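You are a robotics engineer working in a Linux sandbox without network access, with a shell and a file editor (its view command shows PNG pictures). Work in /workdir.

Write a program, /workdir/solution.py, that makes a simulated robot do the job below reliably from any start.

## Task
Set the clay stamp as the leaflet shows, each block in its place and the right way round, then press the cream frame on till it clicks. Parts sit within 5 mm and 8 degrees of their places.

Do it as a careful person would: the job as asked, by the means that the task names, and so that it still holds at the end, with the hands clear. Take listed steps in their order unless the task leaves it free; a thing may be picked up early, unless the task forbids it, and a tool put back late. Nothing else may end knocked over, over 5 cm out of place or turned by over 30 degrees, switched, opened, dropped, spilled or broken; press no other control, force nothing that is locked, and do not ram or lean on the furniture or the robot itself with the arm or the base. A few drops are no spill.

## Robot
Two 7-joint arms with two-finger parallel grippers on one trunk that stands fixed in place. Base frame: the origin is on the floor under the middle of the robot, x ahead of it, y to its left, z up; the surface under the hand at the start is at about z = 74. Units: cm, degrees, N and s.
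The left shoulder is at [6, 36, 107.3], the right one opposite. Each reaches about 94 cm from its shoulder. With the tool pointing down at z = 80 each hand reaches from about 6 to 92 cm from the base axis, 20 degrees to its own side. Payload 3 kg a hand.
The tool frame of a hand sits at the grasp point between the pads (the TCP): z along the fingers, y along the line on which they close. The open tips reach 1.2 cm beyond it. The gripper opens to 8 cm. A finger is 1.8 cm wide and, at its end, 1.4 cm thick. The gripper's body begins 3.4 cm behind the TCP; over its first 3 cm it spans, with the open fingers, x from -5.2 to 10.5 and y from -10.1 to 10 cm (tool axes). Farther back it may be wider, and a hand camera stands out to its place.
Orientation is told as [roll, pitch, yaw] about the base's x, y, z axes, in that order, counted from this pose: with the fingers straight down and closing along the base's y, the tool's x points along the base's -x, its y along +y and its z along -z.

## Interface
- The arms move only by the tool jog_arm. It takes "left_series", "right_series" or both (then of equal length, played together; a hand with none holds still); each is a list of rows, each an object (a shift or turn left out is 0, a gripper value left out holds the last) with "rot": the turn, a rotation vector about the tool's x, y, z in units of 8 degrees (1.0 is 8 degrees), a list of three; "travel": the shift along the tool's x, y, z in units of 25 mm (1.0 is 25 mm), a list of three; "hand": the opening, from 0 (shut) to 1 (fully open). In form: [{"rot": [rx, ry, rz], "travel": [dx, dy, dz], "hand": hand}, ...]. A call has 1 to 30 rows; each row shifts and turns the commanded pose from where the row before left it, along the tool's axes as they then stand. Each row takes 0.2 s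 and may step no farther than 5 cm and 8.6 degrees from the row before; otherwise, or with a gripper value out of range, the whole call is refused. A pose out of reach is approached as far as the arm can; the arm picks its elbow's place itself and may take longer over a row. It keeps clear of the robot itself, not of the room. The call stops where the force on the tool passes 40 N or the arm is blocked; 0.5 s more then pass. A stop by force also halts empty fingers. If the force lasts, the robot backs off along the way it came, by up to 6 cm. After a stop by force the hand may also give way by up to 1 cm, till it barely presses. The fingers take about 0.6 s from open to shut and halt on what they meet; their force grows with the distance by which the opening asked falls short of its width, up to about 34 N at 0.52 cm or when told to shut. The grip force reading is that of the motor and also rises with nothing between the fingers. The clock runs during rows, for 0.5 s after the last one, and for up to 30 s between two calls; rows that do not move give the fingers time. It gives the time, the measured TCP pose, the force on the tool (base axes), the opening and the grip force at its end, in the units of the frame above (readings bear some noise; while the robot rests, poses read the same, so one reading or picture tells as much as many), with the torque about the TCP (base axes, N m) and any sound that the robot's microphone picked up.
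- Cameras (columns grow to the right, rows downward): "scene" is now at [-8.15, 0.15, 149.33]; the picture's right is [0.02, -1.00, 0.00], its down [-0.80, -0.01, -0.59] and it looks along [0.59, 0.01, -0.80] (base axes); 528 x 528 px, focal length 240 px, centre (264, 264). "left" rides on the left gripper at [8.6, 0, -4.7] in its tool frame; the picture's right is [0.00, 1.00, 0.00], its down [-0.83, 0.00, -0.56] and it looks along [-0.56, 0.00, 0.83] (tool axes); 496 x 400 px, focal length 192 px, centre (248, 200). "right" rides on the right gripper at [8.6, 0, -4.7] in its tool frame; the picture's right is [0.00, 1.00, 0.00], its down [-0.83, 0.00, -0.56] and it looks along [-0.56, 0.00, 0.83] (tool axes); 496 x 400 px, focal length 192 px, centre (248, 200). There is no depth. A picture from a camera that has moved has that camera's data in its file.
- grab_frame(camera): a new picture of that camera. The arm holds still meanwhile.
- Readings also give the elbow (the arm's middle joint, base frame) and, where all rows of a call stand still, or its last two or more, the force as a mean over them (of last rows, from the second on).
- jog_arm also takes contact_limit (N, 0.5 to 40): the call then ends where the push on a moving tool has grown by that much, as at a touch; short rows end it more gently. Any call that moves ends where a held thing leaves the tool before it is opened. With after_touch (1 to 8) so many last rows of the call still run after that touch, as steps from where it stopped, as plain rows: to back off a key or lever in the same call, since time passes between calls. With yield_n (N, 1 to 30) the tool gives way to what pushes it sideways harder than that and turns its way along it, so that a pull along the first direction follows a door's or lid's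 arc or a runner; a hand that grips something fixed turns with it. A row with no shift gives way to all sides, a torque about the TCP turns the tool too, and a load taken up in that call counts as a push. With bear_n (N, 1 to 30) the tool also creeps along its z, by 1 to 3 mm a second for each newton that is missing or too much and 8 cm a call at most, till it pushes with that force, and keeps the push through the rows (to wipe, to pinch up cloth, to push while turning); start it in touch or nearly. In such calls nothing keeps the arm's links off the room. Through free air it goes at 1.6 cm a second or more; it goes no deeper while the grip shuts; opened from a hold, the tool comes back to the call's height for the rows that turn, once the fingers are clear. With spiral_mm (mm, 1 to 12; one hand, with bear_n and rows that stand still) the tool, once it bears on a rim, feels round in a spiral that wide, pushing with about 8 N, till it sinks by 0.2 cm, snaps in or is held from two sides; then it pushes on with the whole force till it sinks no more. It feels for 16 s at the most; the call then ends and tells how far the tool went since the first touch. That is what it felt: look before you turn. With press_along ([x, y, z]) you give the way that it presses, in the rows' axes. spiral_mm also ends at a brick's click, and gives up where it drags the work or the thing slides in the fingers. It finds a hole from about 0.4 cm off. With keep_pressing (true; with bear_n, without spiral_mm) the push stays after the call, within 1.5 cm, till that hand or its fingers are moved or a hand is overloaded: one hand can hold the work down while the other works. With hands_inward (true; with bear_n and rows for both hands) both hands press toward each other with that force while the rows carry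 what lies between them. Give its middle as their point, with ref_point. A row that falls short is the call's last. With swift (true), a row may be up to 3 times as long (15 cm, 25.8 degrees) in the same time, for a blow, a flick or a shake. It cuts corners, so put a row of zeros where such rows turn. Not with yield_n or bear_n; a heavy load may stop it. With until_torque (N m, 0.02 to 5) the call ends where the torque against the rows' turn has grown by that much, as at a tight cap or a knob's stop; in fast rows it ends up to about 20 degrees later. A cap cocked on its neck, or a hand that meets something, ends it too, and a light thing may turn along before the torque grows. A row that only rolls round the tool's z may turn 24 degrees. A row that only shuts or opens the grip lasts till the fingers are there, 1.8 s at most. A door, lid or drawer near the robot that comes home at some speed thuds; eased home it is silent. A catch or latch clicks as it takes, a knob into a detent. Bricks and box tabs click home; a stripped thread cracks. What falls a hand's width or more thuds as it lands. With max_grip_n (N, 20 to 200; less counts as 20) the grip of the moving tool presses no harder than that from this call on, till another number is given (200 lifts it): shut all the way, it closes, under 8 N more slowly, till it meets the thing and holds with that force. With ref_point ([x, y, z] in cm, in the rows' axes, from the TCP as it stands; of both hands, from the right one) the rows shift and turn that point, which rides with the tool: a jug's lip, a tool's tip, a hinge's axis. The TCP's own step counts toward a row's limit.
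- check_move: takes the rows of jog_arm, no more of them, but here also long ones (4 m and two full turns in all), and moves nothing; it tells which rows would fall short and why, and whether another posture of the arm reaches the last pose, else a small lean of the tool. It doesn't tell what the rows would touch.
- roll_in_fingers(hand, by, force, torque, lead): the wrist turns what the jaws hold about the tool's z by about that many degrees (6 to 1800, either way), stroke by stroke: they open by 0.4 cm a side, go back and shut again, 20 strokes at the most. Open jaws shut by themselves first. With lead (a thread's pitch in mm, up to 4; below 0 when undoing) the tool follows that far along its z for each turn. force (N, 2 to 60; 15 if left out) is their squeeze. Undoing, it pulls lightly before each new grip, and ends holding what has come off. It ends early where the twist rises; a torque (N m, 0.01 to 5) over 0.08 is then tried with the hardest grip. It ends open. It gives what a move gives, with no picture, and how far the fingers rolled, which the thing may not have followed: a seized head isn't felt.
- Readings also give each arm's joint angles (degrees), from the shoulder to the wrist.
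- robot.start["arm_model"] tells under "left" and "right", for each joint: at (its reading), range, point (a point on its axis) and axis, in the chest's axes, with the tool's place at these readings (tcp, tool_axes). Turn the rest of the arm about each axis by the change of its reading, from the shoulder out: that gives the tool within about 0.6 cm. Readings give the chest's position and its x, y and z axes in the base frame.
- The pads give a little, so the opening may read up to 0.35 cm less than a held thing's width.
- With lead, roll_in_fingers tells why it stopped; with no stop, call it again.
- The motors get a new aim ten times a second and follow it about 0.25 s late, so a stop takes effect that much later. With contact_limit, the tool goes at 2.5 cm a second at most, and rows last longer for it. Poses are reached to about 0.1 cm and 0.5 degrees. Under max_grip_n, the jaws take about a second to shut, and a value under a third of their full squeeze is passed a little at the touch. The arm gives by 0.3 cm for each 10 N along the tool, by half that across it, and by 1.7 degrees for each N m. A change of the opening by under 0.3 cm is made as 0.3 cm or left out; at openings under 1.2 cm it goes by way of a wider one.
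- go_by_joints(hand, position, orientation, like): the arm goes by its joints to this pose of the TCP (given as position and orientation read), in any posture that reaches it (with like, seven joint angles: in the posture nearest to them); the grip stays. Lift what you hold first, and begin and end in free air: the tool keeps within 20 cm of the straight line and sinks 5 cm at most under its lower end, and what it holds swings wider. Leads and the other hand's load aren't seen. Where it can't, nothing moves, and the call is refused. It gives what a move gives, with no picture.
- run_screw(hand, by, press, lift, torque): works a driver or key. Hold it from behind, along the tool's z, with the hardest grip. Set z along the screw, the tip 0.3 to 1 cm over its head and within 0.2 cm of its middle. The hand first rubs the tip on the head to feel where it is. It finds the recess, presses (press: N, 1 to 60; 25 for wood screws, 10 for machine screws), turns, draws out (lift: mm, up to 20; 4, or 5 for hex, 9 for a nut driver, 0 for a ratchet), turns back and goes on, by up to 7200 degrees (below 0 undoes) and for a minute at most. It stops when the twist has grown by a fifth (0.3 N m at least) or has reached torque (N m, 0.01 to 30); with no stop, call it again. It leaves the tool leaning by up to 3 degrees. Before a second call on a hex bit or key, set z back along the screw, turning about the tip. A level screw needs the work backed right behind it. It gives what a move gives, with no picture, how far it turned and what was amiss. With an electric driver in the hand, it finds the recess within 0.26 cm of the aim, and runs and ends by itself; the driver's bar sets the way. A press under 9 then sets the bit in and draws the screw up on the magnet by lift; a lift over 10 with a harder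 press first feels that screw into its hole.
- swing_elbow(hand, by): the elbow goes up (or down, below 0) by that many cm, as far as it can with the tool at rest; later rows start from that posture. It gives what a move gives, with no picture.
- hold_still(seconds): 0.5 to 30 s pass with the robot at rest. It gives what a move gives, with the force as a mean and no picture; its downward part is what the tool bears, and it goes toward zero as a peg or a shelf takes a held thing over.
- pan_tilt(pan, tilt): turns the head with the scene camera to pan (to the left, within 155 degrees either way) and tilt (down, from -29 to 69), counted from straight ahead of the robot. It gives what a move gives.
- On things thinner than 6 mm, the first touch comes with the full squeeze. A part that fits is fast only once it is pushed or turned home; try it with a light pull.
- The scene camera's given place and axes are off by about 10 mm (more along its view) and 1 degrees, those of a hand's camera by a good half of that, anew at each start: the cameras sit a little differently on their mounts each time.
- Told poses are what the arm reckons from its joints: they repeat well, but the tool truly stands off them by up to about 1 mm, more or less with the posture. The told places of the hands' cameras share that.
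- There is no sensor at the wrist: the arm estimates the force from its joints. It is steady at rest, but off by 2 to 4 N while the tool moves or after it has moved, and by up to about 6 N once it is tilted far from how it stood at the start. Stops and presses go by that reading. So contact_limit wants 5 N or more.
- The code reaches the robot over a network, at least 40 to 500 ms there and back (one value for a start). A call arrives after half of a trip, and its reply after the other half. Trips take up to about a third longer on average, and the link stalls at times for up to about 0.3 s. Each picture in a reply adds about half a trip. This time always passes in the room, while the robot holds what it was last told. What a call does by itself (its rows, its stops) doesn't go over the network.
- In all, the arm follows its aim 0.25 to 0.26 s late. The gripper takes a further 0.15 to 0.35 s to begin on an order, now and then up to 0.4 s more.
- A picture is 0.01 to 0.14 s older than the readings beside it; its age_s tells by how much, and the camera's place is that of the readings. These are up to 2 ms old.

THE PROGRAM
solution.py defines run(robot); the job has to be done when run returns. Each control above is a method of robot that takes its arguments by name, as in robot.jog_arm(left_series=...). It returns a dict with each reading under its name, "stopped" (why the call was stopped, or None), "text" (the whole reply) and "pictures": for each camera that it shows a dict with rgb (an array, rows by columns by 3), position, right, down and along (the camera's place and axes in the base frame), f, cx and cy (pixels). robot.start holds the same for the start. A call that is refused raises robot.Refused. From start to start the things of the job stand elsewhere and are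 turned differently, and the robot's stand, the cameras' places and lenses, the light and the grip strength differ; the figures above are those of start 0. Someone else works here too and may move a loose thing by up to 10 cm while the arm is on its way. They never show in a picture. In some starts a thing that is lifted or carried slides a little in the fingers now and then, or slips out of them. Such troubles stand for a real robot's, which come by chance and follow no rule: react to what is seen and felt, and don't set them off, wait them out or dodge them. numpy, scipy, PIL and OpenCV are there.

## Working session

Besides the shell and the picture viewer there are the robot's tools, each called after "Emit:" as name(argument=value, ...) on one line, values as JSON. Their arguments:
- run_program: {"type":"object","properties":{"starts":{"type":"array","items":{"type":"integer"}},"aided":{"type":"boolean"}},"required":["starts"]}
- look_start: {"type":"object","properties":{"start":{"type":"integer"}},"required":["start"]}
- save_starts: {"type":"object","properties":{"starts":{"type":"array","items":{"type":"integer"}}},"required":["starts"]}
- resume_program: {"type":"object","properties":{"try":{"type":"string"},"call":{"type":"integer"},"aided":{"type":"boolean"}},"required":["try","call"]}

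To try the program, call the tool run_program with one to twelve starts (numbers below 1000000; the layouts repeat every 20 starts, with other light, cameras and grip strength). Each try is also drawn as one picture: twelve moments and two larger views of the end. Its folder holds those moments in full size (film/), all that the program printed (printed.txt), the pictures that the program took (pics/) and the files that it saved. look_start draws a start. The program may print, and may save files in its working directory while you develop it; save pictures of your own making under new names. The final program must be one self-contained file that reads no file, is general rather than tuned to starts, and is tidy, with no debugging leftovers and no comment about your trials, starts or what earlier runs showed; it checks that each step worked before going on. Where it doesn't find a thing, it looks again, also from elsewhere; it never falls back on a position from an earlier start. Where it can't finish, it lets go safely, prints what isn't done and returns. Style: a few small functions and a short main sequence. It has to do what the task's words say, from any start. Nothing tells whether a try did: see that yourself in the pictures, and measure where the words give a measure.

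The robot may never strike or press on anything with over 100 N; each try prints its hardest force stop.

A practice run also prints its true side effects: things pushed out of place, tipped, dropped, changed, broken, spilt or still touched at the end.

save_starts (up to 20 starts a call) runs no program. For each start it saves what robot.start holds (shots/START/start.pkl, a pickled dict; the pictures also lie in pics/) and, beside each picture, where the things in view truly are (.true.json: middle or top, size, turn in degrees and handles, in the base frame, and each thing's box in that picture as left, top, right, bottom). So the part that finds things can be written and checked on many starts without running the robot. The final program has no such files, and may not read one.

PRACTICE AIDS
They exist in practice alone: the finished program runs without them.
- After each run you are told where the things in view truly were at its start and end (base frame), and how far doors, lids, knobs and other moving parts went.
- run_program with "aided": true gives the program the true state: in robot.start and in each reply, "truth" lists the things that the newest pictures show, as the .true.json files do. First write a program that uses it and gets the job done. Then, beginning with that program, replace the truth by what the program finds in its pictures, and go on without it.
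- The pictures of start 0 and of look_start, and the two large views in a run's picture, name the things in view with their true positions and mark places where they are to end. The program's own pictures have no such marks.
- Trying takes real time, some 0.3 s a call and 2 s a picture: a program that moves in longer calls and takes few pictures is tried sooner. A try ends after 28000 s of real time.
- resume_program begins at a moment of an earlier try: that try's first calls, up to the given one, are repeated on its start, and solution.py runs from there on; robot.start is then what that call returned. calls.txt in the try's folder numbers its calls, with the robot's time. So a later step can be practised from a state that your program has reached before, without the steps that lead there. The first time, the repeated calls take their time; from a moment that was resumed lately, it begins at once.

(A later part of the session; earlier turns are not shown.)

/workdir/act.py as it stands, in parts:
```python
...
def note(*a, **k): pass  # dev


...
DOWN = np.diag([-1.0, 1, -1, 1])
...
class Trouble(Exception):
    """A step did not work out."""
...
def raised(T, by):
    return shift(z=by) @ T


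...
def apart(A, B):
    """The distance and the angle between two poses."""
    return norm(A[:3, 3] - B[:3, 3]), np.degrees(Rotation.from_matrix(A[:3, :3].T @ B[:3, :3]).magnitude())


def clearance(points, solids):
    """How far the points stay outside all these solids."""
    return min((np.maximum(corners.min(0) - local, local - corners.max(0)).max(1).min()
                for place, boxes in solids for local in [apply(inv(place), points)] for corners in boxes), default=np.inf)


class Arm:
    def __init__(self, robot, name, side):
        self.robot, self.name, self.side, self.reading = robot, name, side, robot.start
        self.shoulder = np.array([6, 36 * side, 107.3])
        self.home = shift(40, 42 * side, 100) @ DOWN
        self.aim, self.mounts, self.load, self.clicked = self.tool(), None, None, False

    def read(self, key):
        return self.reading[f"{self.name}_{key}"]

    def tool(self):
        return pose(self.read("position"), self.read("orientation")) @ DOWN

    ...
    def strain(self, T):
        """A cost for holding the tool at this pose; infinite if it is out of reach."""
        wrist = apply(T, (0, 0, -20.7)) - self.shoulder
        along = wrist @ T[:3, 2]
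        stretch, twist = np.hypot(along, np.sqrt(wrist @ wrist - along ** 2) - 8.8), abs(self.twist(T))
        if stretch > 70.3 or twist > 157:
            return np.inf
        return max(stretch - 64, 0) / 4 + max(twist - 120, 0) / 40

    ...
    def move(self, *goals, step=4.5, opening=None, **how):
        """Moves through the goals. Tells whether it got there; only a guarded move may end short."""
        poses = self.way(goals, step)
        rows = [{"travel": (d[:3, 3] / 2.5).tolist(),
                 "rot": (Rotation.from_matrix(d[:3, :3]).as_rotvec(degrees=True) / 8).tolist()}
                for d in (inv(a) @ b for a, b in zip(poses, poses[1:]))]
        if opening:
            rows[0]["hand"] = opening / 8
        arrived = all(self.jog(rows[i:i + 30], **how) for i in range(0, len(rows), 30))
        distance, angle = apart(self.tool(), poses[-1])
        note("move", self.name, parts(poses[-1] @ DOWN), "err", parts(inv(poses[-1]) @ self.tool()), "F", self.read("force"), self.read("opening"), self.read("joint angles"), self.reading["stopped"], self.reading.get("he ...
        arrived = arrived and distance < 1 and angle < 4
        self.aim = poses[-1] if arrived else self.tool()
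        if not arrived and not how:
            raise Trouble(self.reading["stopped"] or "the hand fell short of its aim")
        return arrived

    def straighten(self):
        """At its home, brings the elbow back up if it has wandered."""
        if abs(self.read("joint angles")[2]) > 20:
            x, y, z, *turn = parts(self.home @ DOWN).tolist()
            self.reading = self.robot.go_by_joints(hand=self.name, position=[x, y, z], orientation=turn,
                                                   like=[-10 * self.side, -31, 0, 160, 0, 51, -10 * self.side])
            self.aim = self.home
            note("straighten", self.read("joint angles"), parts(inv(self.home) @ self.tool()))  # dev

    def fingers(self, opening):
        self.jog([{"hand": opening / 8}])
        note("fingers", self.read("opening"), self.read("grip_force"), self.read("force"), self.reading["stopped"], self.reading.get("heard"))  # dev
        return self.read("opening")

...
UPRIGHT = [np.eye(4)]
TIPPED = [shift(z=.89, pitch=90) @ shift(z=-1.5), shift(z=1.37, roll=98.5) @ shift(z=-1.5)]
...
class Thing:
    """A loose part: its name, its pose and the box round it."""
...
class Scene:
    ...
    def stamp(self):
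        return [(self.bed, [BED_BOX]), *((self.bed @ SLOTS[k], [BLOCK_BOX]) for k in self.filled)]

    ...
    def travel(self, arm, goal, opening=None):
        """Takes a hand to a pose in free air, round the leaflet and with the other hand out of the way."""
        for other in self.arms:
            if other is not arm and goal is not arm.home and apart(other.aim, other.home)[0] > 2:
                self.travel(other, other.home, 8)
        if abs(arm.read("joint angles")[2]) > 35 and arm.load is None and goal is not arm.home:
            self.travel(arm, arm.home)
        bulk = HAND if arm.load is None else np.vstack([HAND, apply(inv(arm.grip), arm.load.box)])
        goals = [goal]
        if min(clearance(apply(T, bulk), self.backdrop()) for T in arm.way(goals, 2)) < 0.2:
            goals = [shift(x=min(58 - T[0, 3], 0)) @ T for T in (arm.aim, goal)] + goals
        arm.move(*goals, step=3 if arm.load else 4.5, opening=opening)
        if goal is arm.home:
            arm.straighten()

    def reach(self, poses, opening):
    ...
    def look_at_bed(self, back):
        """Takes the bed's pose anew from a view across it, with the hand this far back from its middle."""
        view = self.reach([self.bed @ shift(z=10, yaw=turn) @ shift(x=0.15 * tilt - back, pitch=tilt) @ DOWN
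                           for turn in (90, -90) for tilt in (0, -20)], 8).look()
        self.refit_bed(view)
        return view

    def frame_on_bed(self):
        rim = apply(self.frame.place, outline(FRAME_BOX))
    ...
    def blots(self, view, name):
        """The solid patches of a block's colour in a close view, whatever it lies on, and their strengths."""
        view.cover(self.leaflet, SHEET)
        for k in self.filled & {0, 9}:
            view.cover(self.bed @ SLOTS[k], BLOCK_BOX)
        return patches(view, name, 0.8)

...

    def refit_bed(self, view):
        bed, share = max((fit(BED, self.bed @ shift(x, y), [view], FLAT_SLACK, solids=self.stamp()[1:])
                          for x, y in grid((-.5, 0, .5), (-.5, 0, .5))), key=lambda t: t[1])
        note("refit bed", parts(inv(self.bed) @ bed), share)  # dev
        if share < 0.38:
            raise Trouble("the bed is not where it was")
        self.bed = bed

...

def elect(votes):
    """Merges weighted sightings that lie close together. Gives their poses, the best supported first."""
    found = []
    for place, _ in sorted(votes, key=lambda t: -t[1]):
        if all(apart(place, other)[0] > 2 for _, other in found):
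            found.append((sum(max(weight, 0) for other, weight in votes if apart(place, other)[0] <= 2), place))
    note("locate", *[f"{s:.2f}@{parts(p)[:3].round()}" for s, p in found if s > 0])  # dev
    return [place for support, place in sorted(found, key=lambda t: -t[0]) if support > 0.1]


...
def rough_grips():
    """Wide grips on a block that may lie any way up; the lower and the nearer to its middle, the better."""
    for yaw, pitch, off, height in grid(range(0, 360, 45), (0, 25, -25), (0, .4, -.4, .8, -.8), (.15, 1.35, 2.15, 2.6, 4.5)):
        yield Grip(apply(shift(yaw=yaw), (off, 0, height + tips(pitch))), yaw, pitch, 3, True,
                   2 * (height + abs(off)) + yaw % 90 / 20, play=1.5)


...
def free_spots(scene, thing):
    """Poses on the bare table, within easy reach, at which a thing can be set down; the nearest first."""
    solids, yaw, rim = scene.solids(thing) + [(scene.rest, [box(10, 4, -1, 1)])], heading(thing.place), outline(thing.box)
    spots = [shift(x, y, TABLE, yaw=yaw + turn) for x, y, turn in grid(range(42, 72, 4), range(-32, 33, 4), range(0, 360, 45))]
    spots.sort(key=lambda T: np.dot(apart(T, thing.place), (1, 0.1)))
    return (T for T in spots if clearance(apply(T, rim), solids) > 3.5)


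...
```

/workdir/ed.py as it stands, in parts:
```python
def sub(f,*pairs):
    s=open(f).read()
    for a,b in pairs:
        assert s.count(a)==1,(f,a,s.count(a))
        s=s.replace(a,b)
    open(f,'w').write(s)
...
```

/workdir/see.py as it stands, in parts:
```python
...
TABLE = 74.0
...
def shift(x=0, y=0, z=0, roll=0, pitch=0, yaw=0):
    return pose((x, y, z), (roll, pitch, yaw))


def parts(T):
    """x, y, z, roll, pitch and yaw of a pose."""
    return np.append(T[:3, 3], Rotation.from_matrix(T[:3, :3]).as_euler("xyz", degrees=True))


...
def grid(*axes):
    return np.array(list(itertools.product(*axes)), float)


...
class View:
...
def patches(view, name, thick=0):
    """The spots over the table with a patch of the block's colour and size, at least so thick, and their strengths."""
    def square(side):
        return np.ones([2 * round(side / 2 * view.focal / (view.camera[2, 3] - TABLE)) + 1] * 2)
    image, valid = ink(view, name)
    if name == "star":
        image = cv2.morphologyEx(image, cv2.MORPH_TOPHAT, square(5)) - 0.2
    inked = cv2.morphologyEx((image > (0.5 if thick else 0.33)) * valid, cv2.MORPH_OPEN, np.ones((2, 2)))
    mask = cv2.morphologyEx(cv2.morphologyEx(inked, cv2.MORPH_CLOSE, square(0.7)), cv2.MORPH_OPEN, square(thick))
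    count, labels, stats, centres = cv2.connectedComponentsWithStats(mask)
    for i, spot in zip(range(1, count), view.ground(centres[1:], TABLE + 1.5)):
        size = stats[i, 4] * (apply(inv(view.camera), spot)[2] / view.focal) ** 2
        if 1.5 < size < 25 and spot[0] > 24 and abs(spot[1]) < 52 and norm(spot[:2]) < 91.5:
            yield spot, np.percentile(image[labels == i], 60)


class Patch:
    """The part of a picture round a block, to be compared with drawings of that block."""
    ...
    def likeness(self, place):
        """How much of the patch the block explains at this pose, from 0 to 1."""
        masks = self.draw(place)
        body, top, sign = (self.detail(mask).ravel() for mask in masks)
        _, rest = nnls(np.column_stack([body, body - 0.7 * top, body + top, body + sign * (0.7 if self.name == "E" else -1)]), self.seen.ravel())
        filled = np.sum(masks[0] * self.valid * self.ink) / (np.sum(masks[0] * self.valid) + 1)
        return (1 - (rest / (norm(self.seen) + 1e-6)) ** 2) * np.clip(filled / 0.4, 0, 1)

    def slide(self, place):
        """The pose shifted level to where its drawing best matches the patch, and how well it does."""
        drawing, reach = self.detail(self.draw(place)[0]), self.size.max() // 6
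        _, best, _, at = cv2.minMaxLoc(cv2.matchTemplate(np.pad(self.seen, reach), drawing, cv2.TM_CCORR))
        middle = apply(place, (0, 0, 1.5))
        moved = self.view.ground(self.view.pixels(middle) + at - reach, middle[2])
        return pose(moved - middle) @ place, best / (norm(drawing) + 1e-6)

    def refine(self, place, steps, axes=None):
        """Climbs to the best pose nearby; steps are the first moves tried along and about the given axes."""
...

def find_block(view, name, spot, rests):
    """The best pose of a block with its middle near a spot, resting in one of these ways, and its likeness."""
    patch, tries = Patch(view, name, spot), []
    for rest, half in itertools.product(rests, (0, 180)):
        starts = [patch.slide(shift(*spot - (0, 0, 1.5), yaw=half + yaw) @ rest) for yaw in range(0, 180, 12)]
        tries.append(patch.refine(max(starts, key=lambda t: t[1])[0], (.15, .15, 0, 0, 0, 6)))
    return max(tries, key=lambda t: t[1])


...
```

```bash
cd /workdir && cat job.py && cat build.py
```

```text
from act import *  # dev


# ---------------------------------------------------------------- handling the parts

HOVER = 6.2
ATTEMPTS = 12


def sight(scene, arm, thing):
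    """Looks at a thing from above and takes its exact pose, even if it has been moved."""
    view = arm.look()
    if thing is scene.frame:
        thing.place, share = home_in(FRAME, thing.place, view, 1, FRAME_LEVELS, FRAME_SLACK)
        note("sight frame", parts(thing.place), share)  # dev
        if share < 0.45:
            raise Trouble("the frame is not where it was")
        return
    scene.mask(view)
    spots = [thing.middle(), *(spot for spot, _ in patches(view, thing.name) if 1 < norm(spot - thing.middle()) < 13)]
    sightings = [find_block(view, thing.name, spot, UPRIGHT) for spot in spots]
    if max(likeness for _, likeness in sightings) < 0.7:
        sightings += [find_block(view, thing.name, spot, TIPPED) for spot in spots]
    place, likeness = max(sightings, key=lambda t: t[1])
    note("sight", thing.name, *[f"{l:.2f}@{p[:3, 3].round(1)} up {p[2, 2]:.1f} {heading(p):.0f}" for p, l in sorted(sightings, key=lambda t: -t[1])[:2]])  # dev
    if likeness < 0.42:
        raise Awkward(f"the {thing.name} block does not stand where it was")
    thing.place = place


def grasp(arm, thing, grip, place):
    """Comes down on a thing, shuts the fingers and lifts it."""
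    T = place @ grip.tool
    arm.move(raised(T, HOVER - 2), opening=grip.opening)
    if arm.move(T, step=0.5, contact_limit=9) and abs(arm.fingers(0) + 0.1 - grip.width) < grip.play:
        arm.load, arm.grip, arm.width = thing, grip.tool, arm.read("opening")
    else:
        arm.fingers(grip.opening)
    arm.move(raised(T, HOVER), step=2)
    if arm.load is None:
        raise Awkward(f"the fingers missed the {thing.name}")


def take(scene, thing, grips, goal):
    """Picks a thing up. Gives the arm and the pose that the thing can be brought to."""
    seen_by = None
    for _ in range(5):
        arm, grip, place, to = plan(scene, thing, grips, goal)
        hover = raised(place @ grip.tool, HOVER)
        note("plan", thing.name, arm.name, parts(grip.tool @ DOWN), "direct" if to is goal else parts(to))  # dev
        if arm is seen_by and np.all(np.less(apart(arm.aim, hover), (2, 25))):
            grasp(arm, thing, grip, place)
            return arm, to
        scene.travel(arm, hover, grip.opening)
        sight(scene, arm, thing)
        seen_by = arm
    raise Awkward(f"no steady view of the {thing.name}")


def take_roughly(scene, block):
    """Picks a block up however it lies, going by its colour from right above. Gives the arm and a roomy spot."""
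    for _ in range(2):
        over = [shift(*block.middle()[:2], TABLE + 12, yaw=yaw) @ shift(x=8) @ DOWN for yaw in range(0, 360, 45)]
        near = [blot for blot in scene.blots(scene.reach(over, 8).look(), block.name) if norm(blot[0] - block.middle()) < 4]
        note("blots", block.name, *[f"{s:.2f}@{p[:2].round(1)}" for p, s in near])  # dev
        if not near:
            raise Trouble(f"the {block.name} block is not where it was")
        block.place = shift(*max(near, key=lambda t: t[1])[0][:2], TABLE, yaw=heading(scene.bed))
    spots = scene.dice.choice(list(free_spots(scene, block)), 30)
    goal = max(spots, key=lambda T: clearance([T[:3, 3]], scene.solids(block)))
    arm, grip, place, to = plan(scene, block, list(rough_grips()), goal)
    note("plan rough", block.name, arm.name, parts(grip.tool @ DOWN), parts(inv(scene.bed) @ place)[:2], parts(to))  # dev
    scene.travel(arm, raised(place @ grip.tool, HOVER), grip.opening)
    grasp(arm, block, grip, place)
    arm.grip = raised(grip.tool, 0.1 - apply(grip.tool, grip.fingers)[:, 2].min())
    return arm, to


def check_hold(arm):
    """Looks at what the hand holds and notes how it sits in the fingers."""
    if abs(arm.read("opening") - arm.width) > 0.3:
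        raise Trouble(f"the {arm.load.name} left the fingers")
    view = arm.look()
    place = view.tool @ inv(arm.grip)
    if arm.load.name == "frame":
        place, match = fit(FRAME, place, [view], (1, .1, .3, .5, 2, .3), (10, 6, 4, 3, 2))
        place = place if match > 0.4 else None
    else:
        place, match = held_block(view, place), 1
    if place is None:
        raise Trouble(f"the {arm.load.name} has shifted in the fingers")
    note("hold", arm.load.name, parts(arm.grip @ inv(view.tool) @ place), match)  # dev
    arm.grip = inv(place) @ view.tool
    return view


def release(arm):
    arm.load = None
    arm.fingers(arm.width + 1)
    arm.move(raised(arm.aim, HOVER), step=2)


def set_down(scene, arm, spot):
    scene.travel(arm, raised(spot @ arm.grip, HOVER))
    arm.move(raised(spot @ arm.grip, 0.05), step=0.3, contact_limit=7)
    place = arm.aim @ inv(arm.grip)
    arm.load.place = shift(*place[:2, 3], TABLE, yaw=heading(place))
    release(arm)


def fetch(scene, thing, grips, goal):
    """Gets a thing into a hand that can bring it to the goal, by way of a better spot if need be."""
    for _ in range(6):
        try:
            arm, to = take(scene, thing, grips, goal)
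        except Awkward:
            note("AWKWARD", __import__("sys").exc_info()[1])  # dev
            if thing is scene.frame:
                raise
            arm, to = take_roughly(scene, thing)
        if to is goal:
            return arm
        set_down(scene, arm, to)
    raise Trouble(f"found no grip to place the {thing.name} with")


def line_up(scene, arm, seat):
    """Takes the bed's pose and the load's from one picture: from over the row for the frame, else from beside it."""
    T = seat @ arm.grip
    if arm.load is scene.frame:
        scene.travel(arm, raised(scene.bed @ T, 4.6))
        scene.refit_row(check_hold(arm))
    else:
        toward_camera, side = np.sign(T[0, 0]), np.sign(apply(inv(scene.bed), arm.shoulder)[1])
        scene.travel(arm, scene.bed @ shift(toward_camera * max(3 - toward_camera * T[0, 3], 0), 7 * side, 4.8) @ T)
        view = check_hold(arm)
        view.cover(view.tool @ inv(arm.grip), BLOCK_BOX)
        scene.refit_bed(view)


def lower_in(scene, arm, seat, short):
    """Lowers the load till it is at most this much short of a pose on the bed, feeling to the sides if it meets the rim."""
    for _ in range(3):
        line_up(scene, arm, seat)
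        for aside in (0, 0.12, -0.12, 0.24, -0.24):
            goal = scene.bed @ shift(y=aside) @ seat @ arm.grip
            arm.move(raised(goal, short + 0.9 if aside else 4.8), step=3)
            arm.move(goal, step=0.3, contact_limit=8)
            note("lowered", aside, parts(inv(scene.bed @ seat) @ arm.tool() @ inv(arm.grip)))  # dev
            height = arm.aim[2, 3] - goal[2, 3]
            if height < short:
                return
            if height > short + 0.6:
                break
        arm.look()  # dev
        arm.move(raised(arm.aim, 4.8 - height), step=2)
    raise Trouble(f"the {arm.load.name} did not go in")


def set_block(scene, k):
    """Lowers a block into the channel a little short of its place, then slides it up to its neighbour."""
    outward = 1 if k > 4 else -1
    ahead = 0 if k - outward in scene.filled else outward
    block = next((block for block in scene.blocks if block.name == WORD[k]), None)
    if block is None:
        raise Trouble(f"the {WORD[k]} block was not found")
    entry = SLOTS[k] @ shift(x=-0.55 * ahead, z=0.15)
    arm = fetch(scene, block, list(block_grips(ahead)), scene.bed @ entry)
    lower_in(scene, arm, entry, 0.3)
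    for push in (5, 7, 9):
        short = -ahead * parts(inv(scene.bed @ SLOTS[k]) @ arm.aim @ inv(arm.grip))[0]
        if short > 0.25:
            arm.move(pose((short + 0.4) * ahead * scene.bed[:3, 0]) @ arm.aim, step=0.11, contact_limit=push)
            note("slid", k, parts(inv(scene.bed @ SLOTS[k]) @ arm.tool() @ inv(arm.grip)))  # dev
    release(arm)
    scene.blocks.remove(block)
    scene.filled.add(k)


def press(arm):
    arm.move(raised(arm.aim, -3.2), step=0.11, contact_limit=32)
    note("press", arm.clicked, arm.tool()[2, 3])  # dev


def set_frame(scene):
    """Lowers the frame over the blocks on to the pins and presses it down."""
    arm = fetch(scene, scene.frame, list(frame_grips()), scene.bed @ SEAT)
    lower_in(scene, arm, SEAT, 1.1)
    press(arm)
    release(arm)


def press_home(scene):
    """Presses on the frame's rails with the fingertips, at one place after another, until it has clicked."""
    for along in (0, 5, -5, 0):
        if not any(arm.clicked for arm in scene.arms):
            over = [shift(along, z=10, yaw=yaw) @ shift(pitch=pitch) @ DOWN for yaw in (0, 180) for pitch in (0, 12, -12)]
            arm = scene.reach([scene.bed @ T for T in over], 3.1)
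            hover = inv(scene.bed) @ arm.aim
            scene.refit_row(arm.look())
            arm.move(scene.bed @ hover, scene.bed @ raised(hover, -4.3), step=1.5)
            press(arm)
            arm.move(scene.bed @ hover, step=2)
    if not any(arm.clicked for arm in scene.arms):
        raise Trouble("the frame has not clicked")


def let_go(scene):
    """Raises the hands and puts down what they hold."""
    for arm in scene.arms:
        if arm.aim[2, 3] < TABLE + 8:
            arm.move(raised(arm.aim, TABLE + 8.5 - arm.aim[2, 3]), step=2)
        if arm.load and arm.read("opening") > 0.5:
            spot = next(T for T in free_spots(scene, arm.load) if arm.strain(T @ arm.grip) < np.inf)
            set_down(scene, arm, spot)
        arm.load = None


def set_stamp(scene):
    scene.survey()
    for block in scene.blocks:
        if scene.crowds(block.middle()):
            set_down(scene, *take_roughly(scene, block))
    for k in ORDER:
        if k not in scene.filled:
            set_block(scene, k)
    if not scene.frame_on_bed():
        scene.read_row()
    if len(scene.filled) < 10:
        raise Trouble("the row is not right")
    if apart(scene.frame.place, scene.bed @ SEAT)[0] > 1.2:
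        set_frame(scene)
    press_home(scene)


def run(robot):
    scene = Scene(robot)
    for _ in range(ATTEMPTS):
        try:
            let_go(scene)
            set_stamp(scene)
            break
        except (Trouble, robot.Refused) as trouble:
            print(trouble)
            note("TROUBLE", trouble)  # dev
            [arm.look() for arm in scene.arms if apart(arm.aim, arm.home)[0] > 3 and arm.mounts is not None]  # dev
    with contextlib.suppress(Trouble, robot.Refused):
        let_go(scene)
        for arm in scene.arms:
            scene.travel(arm, arm.home, 8)
import sys, re
dev = 'final' not in sys.argv
out = []
for f in ('see.py', 'act.py', 'job.py'):
    for line in open(f).read().splitlines():
        if line.endswith('# dev') and (not dev or line.startswith(('from ', 'def note'))): continue
        out.append(line)
text = '\n'.join(out) + '\n' + (open('devtail.py').read() if dev else '')
if 'drop' in sys.argv:   # python build.py drop NAME...
    text = re.sub(r'ATTEMPTS = \d+', 'ATTEMPTS = 26', text).replace('print(trouble)', 'pass') + open('devdrop.py').read().replace('__ONLY__', repr(sys.argv[sys.argv.index('drop') + 1:]))
open('solution.py', 'w').write(text); compile(text, 'solution.py', 'exec'); print(len(text.splitlines()), 'lines', 'dev' if dev else 'final')
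```

```bash
cd /workdir && cat devtail.py devdrop.py && cat w4.py && cat x8.py && cat lg.sh lg2.sh y1.py rec.py && ls
```

```text
# ================================================================ development recorder
import pickle as _pickle, time as _time, traceback as _traceback
np.set_printoptions(suppress=True, linewidth=250, precision=2)
_calls, _notes, _log = [], [], None


def note(*a, view=None, **k):
    if _log:
        text = " ".join(f"{x:.2f}" if isinstance(x, (float, np.floating)) else str(x) for x in a)
        _log.write(f"[{len(_calls)}] {text}\n"); _log.flush()
        _notes.append((len(_calls), a, k))


class _Recorder:
    def __init__(self, robot):
        self._robot, self.start, self.Refused = robot, robot.start, robot.Refused

    def __getattr__(self, name):
        def call(**k):
            try:
                reply = getattr(self._robot, name)(**k)
            except self.Refused as e:
                _calls.append((name, k, str(e))); raise
            keep = dict(reply)
            keep["pictures"] = {c: dict(p, rgb=cv2.imencode(".png", np.asarray(p["rgb"], np.uint8))[1]) for c, p in (reply.get("pictures") or {}).items()}
            _calls.append((name, k, keep))
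            return reply
        return call


_run = run


def run(robot):
    global _log
    _log = open("log.txt", "w"); t0 = _time.process_time()
    try:
        _run(_Recorder(robot))
    except Exception:
        note(_traceback.format_exc()); print(_traceback.format_exc()[-400:])
    finally:
        note("cpu", _time.process_time() - t0)
        _pickle.dump(dict(start={k: v for k, v in robot.start.items() if k != "pictures"}, calls=_calls, notes=[(n, [x if not isinstance(x, Exception) else str(x) for x in a], k) for n, a, k in _notes]), open("record.pkl", "wb"))


# ---- test only: let go of each part once, to practise the recovery
import sys as _sys
_move, _dropped, _rng = Arm.move, set(), np.random.default_rng()
_ONLY = __ONLY__


def _drop_move(self, *goals, **k):
    caller = _sys._getframe(1).f_code.co_name
    if self.load is not None and self.load.name in _ONLY and caller in ("lower_in", "travel"):
        key = (self.load.name, len(_sys._getframe(1).f_locals.get("scene", _sys._getframe(1).f_locals.get("self")).filled))
        if key not in _dropped and _rng.random() < (0.15 + 0.5 * (key[0] == "frame") if caller == "travel" else 1 if "contact_limit" in k else 0.65):
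            _dropped.add(key)
            poses = self.way(goals, 0.5)
            _move(self, poses[int(_rng.uniform(0.3 if "contact_limit" not in k else 0, 0.8 if "contact_limit" in k else 1) * len(poses))], step=3)
            self.fingers(self.width + 0.8); self.fingers(0)
            note("DROP", key, caller, parts(self.aim @ inv(self.grip)))
            raise Trouble("test drop")
    return _move(self, *goals, **k)


Arm.move = _drop_move

_note, _since = note, [0]


def note(*a, **k):
    _note(*a, **k)
    if a[0] in ("DROP", "slid"):
        _since[0] = 0
    if a[0] == "TROUBLE":
        _since[0] += 1
        if _since[0] > 4:
            _since[0] = -99
            raise RuntimeError("stuck")
from data2 import *
from act import *
class R: start=pickle.load(open('shots/0/start.pkl','rb'))
def chain(sc,b,grips,goal):
    o=''; p0=b.place
    for i in range(4):
        try: arm,grip,place,to=plan(sc,b,grips,goal)
        except Trouble: o+='X'; break
        o+=('D' if to is goal else 'R')+(str(round(lean(grip.tool))) if lean(grip.tool)>1 else '')
        if to is goal: break
        b.place=to
    b.place=p0; return o
for s in range(20):
    d=survey(s); th=truth(d); g=lambda n:[t for t in th if n in t['name']][0]
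    P=lambda t,z=74:shift(*t['centre'][:2],z,yaw=t['yaw'])
    sc=Scene(R); sc.leaflet=P(g('stamp leaf'))@shift(y=-9.65); sc.bed=P(g('bed')); t=g('keeper'); sc.frame=Thing('frame',P(t,t['centre'][2]-.6)); sc.rest=sc.frame.place
    sc.blocks=[Thing('A',P(t)) for t in th if 'block' in t['name']]
    line=''; t0=time.time()
    for b in sc.blocks:
        o=set()
        for k,fl in ((9,0),(0,180)):
            b.place=b.place@shift(yaw=fl); o.add(chain(sc,b,list(block_grips(1)),sc.bed@SLOTS[k]))
        if o-{'D'}: line+=' '+'/'.join(o-{'D'})
    sc.blocks=[]; sc.filled=set(range(10))
    print(s,line,'| frame',chain(sc,sc.frame,list(frame_grips()),sc.bed@SEAT),'%.1f'%(time.time()-t0))
from rec import *
import os,act
from w9 import R
from multiprocessing import Pool
def one(s):
    sc=Scene(R); sc.leaflet,sc.bed,sc.frame=s['leaflet'],s['bed'],Thing('frame',s['frame']); views=[View(p,m,8) for p,m in s['pics']]
    log=[]; act.note=lambda *a,**k: log.append(a); t0=time.process_time()
    sc.find_blocks(views[:6],views[6])
    bad=[(t.name,t.place[:2,3].round()) for t in sc.blocks if not any(nm==t.name and apart(p,t.place)[0]<1.5 for nm,p in s['blocks'])]
    flips=[t.name for t in sc.blocks for nm,p in s['blocks'] if nm==t.name and nm not in('star','O','I') and apart(p,t.place)[1]>25]
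    names=list(dict.fromkeys(WORD[k] for k in ORDER)); o=''
    for nm,a in zip(names,[a for a in log if a[0]=='locate']):
        sup=sorted([float(x.split('@')[0]) for x in a[1:]],reverse=True)+[0,0,0]; n=2 if nm=='star' else 1
        o+=f' {nm[0]} {sup[n-1]:.1f}'+(f'/{sup[n]:.2f}' if sup[n]>.05 else '')
    return f"{s['d']} {len(sc.blocks)} {bad} {flips}{o} {time.process_time()-t0:.0f}s"
with Pool(2) as p:
    for l in p.map(one,pickle.load(open('tmp/S.pkl','rb'))): print(l)
#!/bin/bash
# usage: lg.sh run [from to]   compact log
f=$(ls -d /workdir/runs/$1 | tail -1)/log.txt
if [ -z "$2" ]; then grep -E '^\[[0-9]+\] (DROP|AWKWARD|blots|blocks|plan|hold|refit|lowered|signs|slid|TROUBLE|press|sight|cpu|row|Trace)|stopped' $f | sed -E 's/ err .*(stopped in row [0-9]+)[^:]*:(.{22}).*/ \1\2/; s/ +/ /g; s/\[ /[/g' | cut -c1-150
else awk -v a=$2 -v b=$3 '{n=substr($1,2)+0} n>=a && n<=b' $f | grep -v '] look' | sed -E 's/\[[-0-9., ]*\] None None//; s/ +/ /g; s/\[ /[/g' | cut -c1-${4:-230}; fi
#!/bin/bash
# usage: lg2.sh run  -> recovery story
grep -E '^\[[0-9]+\] (DROP|AWKWARD|plan rough|TROUBLE|sight .*up (-|0\.)|row .*False|press|sight frame|frame)|stopped.*40' /workdir/runs/$1/log.txt | sed -E 's/ +/ /g; s/\[ /[/g; s/ 0\. 0\. / /g' | cut -c1-${2:-110}
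from rec import *
import sys
r=Rec(sys.argv[1]); ims=[]
for n in map(int,sys.argv[2:]):
    ims.append(label(draw(r.view(n),[],k=1),n))
sheet(ims,3)
from data2 import *
from job import *
import see, act, job
class Rec:
    def __init__(s, pat):
        s.dir=sorted(glob.glob(f'/workdir/runs/{pat}'))[-1]; d=pickle.load(open(s.dir+'/record.pkl','rb')); s.calls,s.notes,s.start=d['calls'],d['notes'],d['start']
        s.mounts={k[:-6]:v for _,_,kw in s.notes for k,v in kw.items() if k.endswith('_mount')}
        for side,m in s.mounts.items():
            if not isinstance(m,tuple):
                T=CAMERA.copy(); T[:3,3]=np.median([apply(inv(pose(c[2][side+'_position'],c[2][side+'_orientation'])@DOWN),s.calls[n-1][2]['pictures'][side]['position']) for n in s.pics() for c in [s.calls[n-2]] if s.calls[n-1][1]['camera']==side and c[0]=='jog_arm'],0); s.mounts[side]=(T,m)
    def pic(s,n):
        name,k,r=s.calls[n-1]; side=k['camera']; p=r['pictures'][side]
        return side,dict(p,rgb=cv2.imdecode(p['rgb'],1))
    def opening(s,n,side):
        for name,k,r in s.calls[:n][::-1]:
            if isinstance(r,dict) and side+'_opening' in r: return r[side+'_opening']
    def view(s,n):
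        side,p=s.pic(n); return View(p,s.mounts[side],s.opening(n,side))
    def at(s,word,n=None): return [(i,a,k) for i,a,k in s.notes if a and isinstance(a[0],str) and a[0].startswith(word) and n in(None,i)]
    def pics(s): return [i+1 for i,c in enumerate(s.calls) if c[0]=='grab_frame']
def label(im,t): 
    im=np.ascontiguousarray(im); cv2.putText(im,str(t),(4,16),0,.55,(0,0,0),3); cv2.putText(im,str(t),(4,16),0,.55,(255,255,255),1); return im
act.py
ba.py
build.py
cal.pkl
cal0.pkl
cal2.pkl
cal3.py
data.py
data2.py
devdrop.py
devtail.py
devviews.py
dims.py
ed.py
job.py
lg.sh
lg2.sh
lib0.py
lib1.py
m2.py
meas.py
mkviews.py
pics
rec.py
runs
see.py
shots
solution.py
start0
t1.py
t10.py
t11.py
t12.py
t13.py
t2.py
t3.py
t4.py
t5.py
t6.py
t7.py
t8.py
t9.py
tmp
u1.py
u2.py
u3.py
u4.py
u5.py
u6.py
v1.py
v10.py
v11.py
v12.py
v2.py
v3.py
v4.py
v5.py
v6.py
v7.py
v8.py
v9.py
vis.py
w1.py
w2.py
w3.py
w4.py
w5.py
w6.py
w7.py
w8.py
w9.py
x1.py
x10.py
x11.py
x12.py
x2.py
x3.py
x4.py
x5.py
x6.py
x7.py
x8.py
x9.py
y1.py
y2.py
```

```bash
cd /workdir && cat ed.py && cp see.py tmp/see_019.py && cp act.py tmp/act_019.py && cp job.py tmp/job_019.py && cat > /tmp/e1.py <<'EOF'
from ed import *
sub('see.py',
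 ("cv2.MORPH_CLOSE, square(0.7)), cv2.MORPH_OPEN, square(thick))", "cv2.MORPH_CLOSE, square(0.7 + thick)), cv2.MORPH_OPEN, square(thick))"),
 ("""        if 1.5 < size < 25 and spot[0] > 24 and abs(spot[1]) < 52 and norm(spot[:2]) < 91.5:
            yield spot, np.percentile(image[labels == i], 60)""",
  """        solid = inked[labels == i] > 0
        if 1.5 < size < 25 and solid.mean() > 0.3 and spot[0] > 24 and abs(spot[1]) < 52 and norm(spot[:2]) < 91.5:
            yield spot, np.median(image[labels == i][solid])"""),
 ('''def find_block(view, name, spot, rests):
    """The best pose of a block with its middle near a spot, resting in one of these ways, and its likeness."""
    patch, tries = Patch(view, name, spot), []
    for rest, half in itertools.product(rests, (0, 180)):
        starts = [patch.slide(shift(*spot - (0, 0, 1.5), yaw=half + yaw) @ rest) for yaw in range(0, 180, 12)]
        tries.append(patch.refine(max(starts, key=lambda t: t[1])[0], (.15, .15, 0, 0, 0, 6)))
    return max(tries, key=lambda t: t[1])
''','''def find_block(view, name, spot):
    """The best pose of a block with its middle near a spot, standing or else tipped over, and its likeness."""
    patch, tries = Patch(view, name, spot), []
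    for rests in (UPRIGHT, TIPPED):
        for rest, half in itertools.product(rests, (0, 180)):
            starts = [patch.slide(shift(*spot[:2], TABLE, yaw=half + yaw) @ rest) for yaw in range(0, 180, 12)]
            tries.append(patch.refine(max(starts, key=lambda t: t[1])[0], (.15, .15, 0, 0, 0, 6)))
        if max(likeness for _, likeness in tries) > 0.7:
            break
    return max(tries, key=lambda t: t[1])
'''))
EOF
grep -n "UPRIGHT\|TIPPED\|find_block(" *.py | grep -v solution | head -30; ls runs | tail -20
```

```text
def sub(f,*pairs):
    s=open(f).read()
    for a,b in pairs:
        assert s.count(a)==1,(f,a,s.count(a))
        s=s.replace(a,b)
    open(f,'w').write(s)
def between(f,a,b,new):
    s=open(f).read(); i=s.index(a); j=s.index(b,i) if b else len(s)
    open(f,'w').write(s[:i]+new+s[j:])
act.py:149:UPRIGHT = [np.eye(4)]
act.py:150:TIPPED = [shift(z=.89, pitch=90) @ shift(z=-1.5), shift(z=1.37, roll=98.5) @ shift(z=-1.5)]
act.py:270:            sightings = [find_block(view, name, spot, UPRIGHT) for view in views for spot, _ in patches(view, name)]
act.py:392:    tilts = UPRIGHT + (ON_EDGE if thing is not scene.frame else [])
job.py:21:    sightings = [find_block(view, thing.name, spot, UPRIGHT) for spot in spots]
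job.py:23:        sightings += [find_block(view, thing.name, spot, TIPPED) for spot in spots]
see.py:384:def find_block(view, name, spot, rests):
u5.py:16:                P,a=find_block(v,name,spot,[np.eye(4)]); n+=1
w6.py:11:        S=[find_block(v,name,sp,UPRIGHT) for v in vs for sp in patches(v,name)]; F=[]
x11.py:10:            l=find_block(v,nm,hit[0],UPRIGHT)[1] if hit else -1
x11.py:12:                l2=find_block(v,nm,mid,UPRIGHT)[1]
x12.py:10:                l=find_block(v,nm,sp,UPRIGHT)[1]
x9.py:13:            p,l=find_block(v,'star',spot,UPRIGHT); u,w=v.pixels(spot); cv2.putText(im,'%.2f'%l,(int(495-u),int(399-w)),0,.45,(0,255,255),1)
y2.py:7:            if norm(sp[:2]-xy)<3: o+=f' {nm} st {st:.2f} up {find_block(v,nm,sp,UPRIGHT)[1]:.2f} tip {find_block(v,nm,sp,TIPPED)[1]:.2f}'
014_start65
014_start73
014_start78
015_start81
015_start82
015_start84
015_start87
015_start90
015_start92
015_start95
015_start96
015_start97
015_start99
016_start92
017_start92
018_start99
019_start63
019_start65
019_start73
019_start78
```

```bash
cd /workdir && cat > /tmp/e1.py <<'EOF'
import sys; sys.path.insert(0,'/workdir')
from ed import *
sub('see.py',
 ("cv2.MORPH_CLOSE, square(0.7)), cv2.MORPH_OPEN, square(thick))", "cv2.MORPH_CLOSE, square(0.7 + thick)), cv2.MORPH_OPEN, square(thick))"),
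 ("""        if 1.5 < size < 25 and spot[0] > 24 and abs(spot[1]) < 52 and norm(spot[:2]) < 91.5:
            yield spot, np.percentile(image[labels == i], 60)""",
  """        depths = image[(labels == i) & (inked > 0)]
        if 1.5 < size < 25 and len(depths) > stats[i, 4] / 3 and spot[0] > 24 and abs(spot[1]) < 52 and norm(spot[:2]) < 91.5:
            yield spot, np.percentile(depths, 60)"""))
sub('act.py',
 ("""        self.home = shift(40, 42 * side, 100) @ DOWN
""","""        self.home, self.other_home = (shift(40, 42 * s, 100) @ DOWN for s in (side, -side))
"""),
 ("if stretch > 70.3 or twist > 157:", "if stretch > 70.3 or twist > 157 or norm((T - self.other_home)[:2, 3]) < 22:"),
 ("""        if not arrived and not how:
            raise Trouble(self.reading["stopped"] or "the hand fell short of its aim")
""","""        if not arrived and not how:
            raise (Trouble if self.load else Awkward)(self.reading["stopped"] or "the hand fell short of its aim")
"""),
 ('''        """At its home, brings the elbow back up if it has wandered."""
        if abs(self.read("joint angles")[2]) > 20:
            x, y, z, *turn = parts(self.home @ DOWN).tolist()
            self.reading = self.robot.go_by_joints(hand=self.name, position=[x, y, z], orientation=turn,
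                                                   like=[-10 * self.side, -31, 0, 160, 0, 51, -10 * self.side])
            self.aim = self.home
            note("straighten", self.read("joint angles"), parts(inv(self.home) @ self.tool()))  # dev
''','''        """Goes home by the joints, to the posture with the elbow up and the wrist untwisted."""
        x, y, z, *turn = parts(self.home @ DOWN).tolist()
        self.move(raised(self.aim, max(z - 5 - self.aim[2, 3], 0)), contact_limit=20)
        self.reading = self.robot.go_by_joints(hand=self.name, position=[x, y, z], orientation=turn,
                                               like=[-10 * self.side, -31, 0, 160, 0, 51, -10 * self.side])
        self.aim = self.tool()
        note("straighten", self.read("joint angles"), parts(inv(self.home) @ self.tool()))  # dev
'''),
 ("""                self.travel(other, other.home, 8)
        if abs(arm.read("joint angles")[2]) > 35 and arm.load is None and goal is not arm.home:
            self.travel(arm, arm.home)
""","""                self.park(other)
        if abs(arm.read("joint angles")[2]) > 35 and arm.load is None and goal is not arm.home:
            self.park(arm)
"""),
 ("""        if goal is arm.home:
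            arm.straighten()
""",'''
    def park(self, arm):
        with contextlib.suppress(Awkward):
            self.travel(arm, arm.home, 8)
        if abs(arm.read("joint angles")[2]) > 20 or apart(arm.aim, arm.home)[0] > 1:
            arm.straighten()
'''),
 ("""        self.refit_bed(view)
        return view

    def frame_on_bed""","""        self.refit_bed(view, (-2.5, -.5, 0, .5, 2.5))
        return view

    def frame_on_bed"""),
 ("def refit_bed(self, view):", "def refit_bed(self, view, along=(-.5, 0, .5)):"),
 ("for x, y in grid((-.5, 0, .5), (-.5, 0, .5))), key", "for x, y in grid(along, (-.5, 0, .5))), key"),
 ("""            sightings = [find_block(view, name, spot, UPRIGHT) for view in views for spot, _ in patches(view, name)]
            votes = [(place, likeness - 0.3) for place, likeness in sightings]
            votes += [(shift(*spot[:2], TABLE), 2 * (strength - 0.55))
                      for spot, strength in self.blots(close_view, name) if clearance([spot], self.stamp()) < 2]
            self.blocks += [Thing(name, place) for place in elect(votes)[:wanted.count(name)]]
""","""            votes = [(shift(*spot[:2], TABLE), 2 * (strength - 0.55))
                     for spot, strength in self.blots(close_view, name) if clearance([spot], self.stamp()) < 2]
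            for rests, chance in ((UPRIGHT, 0.3), (TIPPED, 0.5)):
                sightings = [find_block(view, name, spot, rests) for view in views for spot, _ in patches(view, name)]
                votes += [(place, likeness - chance) for place, likeness in sightings]
                if len(elect(votes, 0.5)) >= wanted.count(name):
                    break
            self.blocks += [Thing(name, place) for place in elect(votes, 0.1)[:wanted.count(name)]]
"""),
 ('''def elect(votes):
    """Merges weighted sightings that lie close together. Gives their poses, the best supported first."""''',
  '''def elect(votes, least):
    """Merges weighted sightings that lie close together. Gives the poses with at least this support, the best first."""'''),
 ("if support > 0.1]", "if support > least]"),
 ("(.15, 1.35, 2.15, 2.6, 4.5)):", "(.35, 1.55, 2.4, 2.8, 4.75)):"),
 ("2 * (height + abs(off)) + yaw % 90 / 20, play=1.5)", "2 * (height + abs(off)) + yaw % 90 / 20 + (yaw % 180 == 90) * 1.5, play=1.5)"),
 ("grid(range(42, 72, 4), range(-32, 33, 4), range(0, 360, 45))", "grid(range(46, 72, 4), range(-40, 41, 4), range(0, 360, 45))"),
)
sub('job.py',
 ("place, likeness = max(sightings, key=lambda t: t[1])", "place, likeness = max(sightings, key=lambda t: t[1] - apart(t[0], thing.place)[0] / 60)"),
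 ("""    if arm.move(T, step=0.5, contact_limit=9) and abs(arm.fingers(0) + 0.1 - grip.width) < grip.play:
""","""    arm.move(T, step=0.5, contact_limit=9)
    if apart(arm.aim, T)[0] < 0.4 and abs(arm.fingers(0) + 0.1 - grip.width) < grip.play:
"""),
 ("            scene.travel(arm, arm.home, 8)\n", "            scene.park(arm)\n"),
)
EOF
python /tmp/e1.py && python build.py && time python w4.py
```

```text
1122 lines dev
0  R15D | frame D 0.9
1  D15 R42D RD | frame D 1.2
2  | frame D 0.7
3  | frame D 0.5
4  RD/D15 | frame D 0.8
5  RD RD RD RD | frame D 1.7
6  RD RD RD RD | frame D 1.5
7  | frame RD 0.9
8  | frame R12D 0.9
9  RD RD | frame D 1.0
10  RD RD RD | frame D12 1.4
11  RD | frame D 0.9
12  D15 | frame R12D 0.8
13  | frame D 0.7
14  | frame D 0.7
15  | frame D 0.7
16  | frame R12D 1.0
17  RD RD RD | frame D 1.4
18  D15 D15 | frame D 0.6
19  RD | frame D 1.0
real	0m20.331s
user	0m20.307s
sys	0m0.154s
```

```bash
cd /workdir
python - <<'EOF'
from ed import *
sub('x8.py',("act.note=lambda *a,**k: log.append(a);","act.note=lambda *a,**k: log.append(a) if sys._getframe(1).f_locals.get('least')==.1 else None;"),("import os,act","import os,act,sys"))
EOF
nproc; time python x8.py
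```

```text
2
013_start40 10 [] ['E', 'A'] s 1.6/0.12 C 1.1 R 2.2 E 1.4 A 1.6 O 3.0 V 3.2 I 3.2 T 2.6 6s
013_start41 10 [] ['E'] s 1.6 C 2.6 R 3.2 E 1.1 A 1.7 O 3.0 V 3.1 I 3.0 T 2.4 6s
013_start42 10 [] [] s 0.5 C 1.8/0.50 R 0.6 E 2.1 A 0.5 O 1.8 V 1.8 I 3.3 T 1.0 5s
013_start44 10 [] [] s 1.4/0.18 C 3.2 R 0.6 E 1.1 A 1.2 O 1.2 V 3.1 I 2.1 T 1.6 6s
013_start45 10 [] [] s 1.5 C 1.7 R 2.8 E 0.6 A 2.7 O 1.2 V 1.8 I 3.3 T 2.7 5s
013_start47 10 [] [] s 1.7/0.20 C 1.2 R 3.0 E 1.9 A 1.6 O 2.4 V 3.0 I 3.5 T 2.9 6s
013_start48 10 [] ['E'] s 2.4/0.11 C 1.7/0.50 R 2.5 E 1.1 A 2.3 O 1.8 V 2.1 I 3.1 T 2.4 6s
013_start50 10 [] [] s 2.0 C 1.8 R 2.8 E 2.0 A 2.5 O 2.5 V 3.1 I 3.1 T 2.5 5s
013_start51 10 [] [] s 1.6 C 1.1 R 2.0 E 1.1 A 2.4 O 1.8 V 2.3 I 3.4 T 1.4 4s
013_start54 10 [] [] s 1.3 C 1.2 R 3.3 E 1.0 A 2.0 O 1.6 V 2.6 I 2.6 T 1.8 5s
014_start63 10 [] [] s 1.6 C 1.4 R 3.0 E 1.2 A 2.1 O 2.4 V 2.6 I 2.2 T 2.5 5s
014_start65 10 [] ['T'] s 1.4/0.20 C 1.7 R 3.5 E 0.9/0.10 A 3.1 O 1.2 V 2.4 I 3.4 T 2.9 5s
014_start73 10 [] ['C', 'R'] s 1.6/0.10 C 0.8 R 0.5 E 0.7 A 1.2 O 0.6 V 1.7 I 2.9 T 0.9 5s
014_start78 10 [] ['E', 'V'] s 1.6 C 1.7 R 3.4 E 1.3 A 1.8 O 3.1 V 1.5 I 2.8 T 1.4 5s
015_start81 10 [] [] s 1.6 C 2.8 R 3.3 E 0.8 A 1.5 O 3.0 V 3.2 I 3.5 T 2.5 6s
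015_start82 10 [] [] s 0.5/0.07 C 1.7 R 0.6 E 2.0 A 0.6 O 1.9 V 1.4 I 2.9 T 1.0 4s
015_start84 10 [] [] s 1.3/0.12 C 3.1 R 0.6 E 1.9 A 1.2 O 1.0 V 3.1 I 2.2 T 1.5 5s
015_start87 10 [] [] s 2.1 C 1.0 R 2.8 E 0.6 A 1.9 O 2.3 V 3.0 I 3.2 T 2.7 5s
015_start90 10 [] [] s 1.9/0.32 C 1.7 R 2.5 E 1.9 A 2.3 O 2.5 V 3.0 I 2.8 T 2.3 6s
015_start92 10 [] ['E', 'A'] s 1.3/0.66 C 1.8 R 3.4 E 1.8 A 2.6 O 3.3 V 2.4 I 2.3 T 3.5 7s
015_start95 10 [] [] s 1.5 C 2.2 R 3.4 E 0.7 A 2.4 O 2.5 V 2.1 I 3.3 T 2.7 6s
015_start96 10 [] [] s 1.5 C 0.6 R 3.3 E 1.5/0.75 A 1.6 O 2.4 V 2.7 I 3.0 T 2.6 6s
015_start97 10 [] ['E', 'V'] s 0.5/0.26 C 0.9 R 1.6 E 1.8 A 1.5 O 0.6 V 3.0 I 3.0 T 3.3 5s
015_start99 10 [] [] s 2.5 C 1.8 R 2.4 E 0.8 A 2.3 O 2.2 V 1.4 I 3.1 T 2.2 6s
real	1m5.:00s
user	2m8.560s
sys	0m0.491s
```

```bash
cd /workdir && python build.py drop star O V I T A E R C
```

```text
1158 lines dev
```

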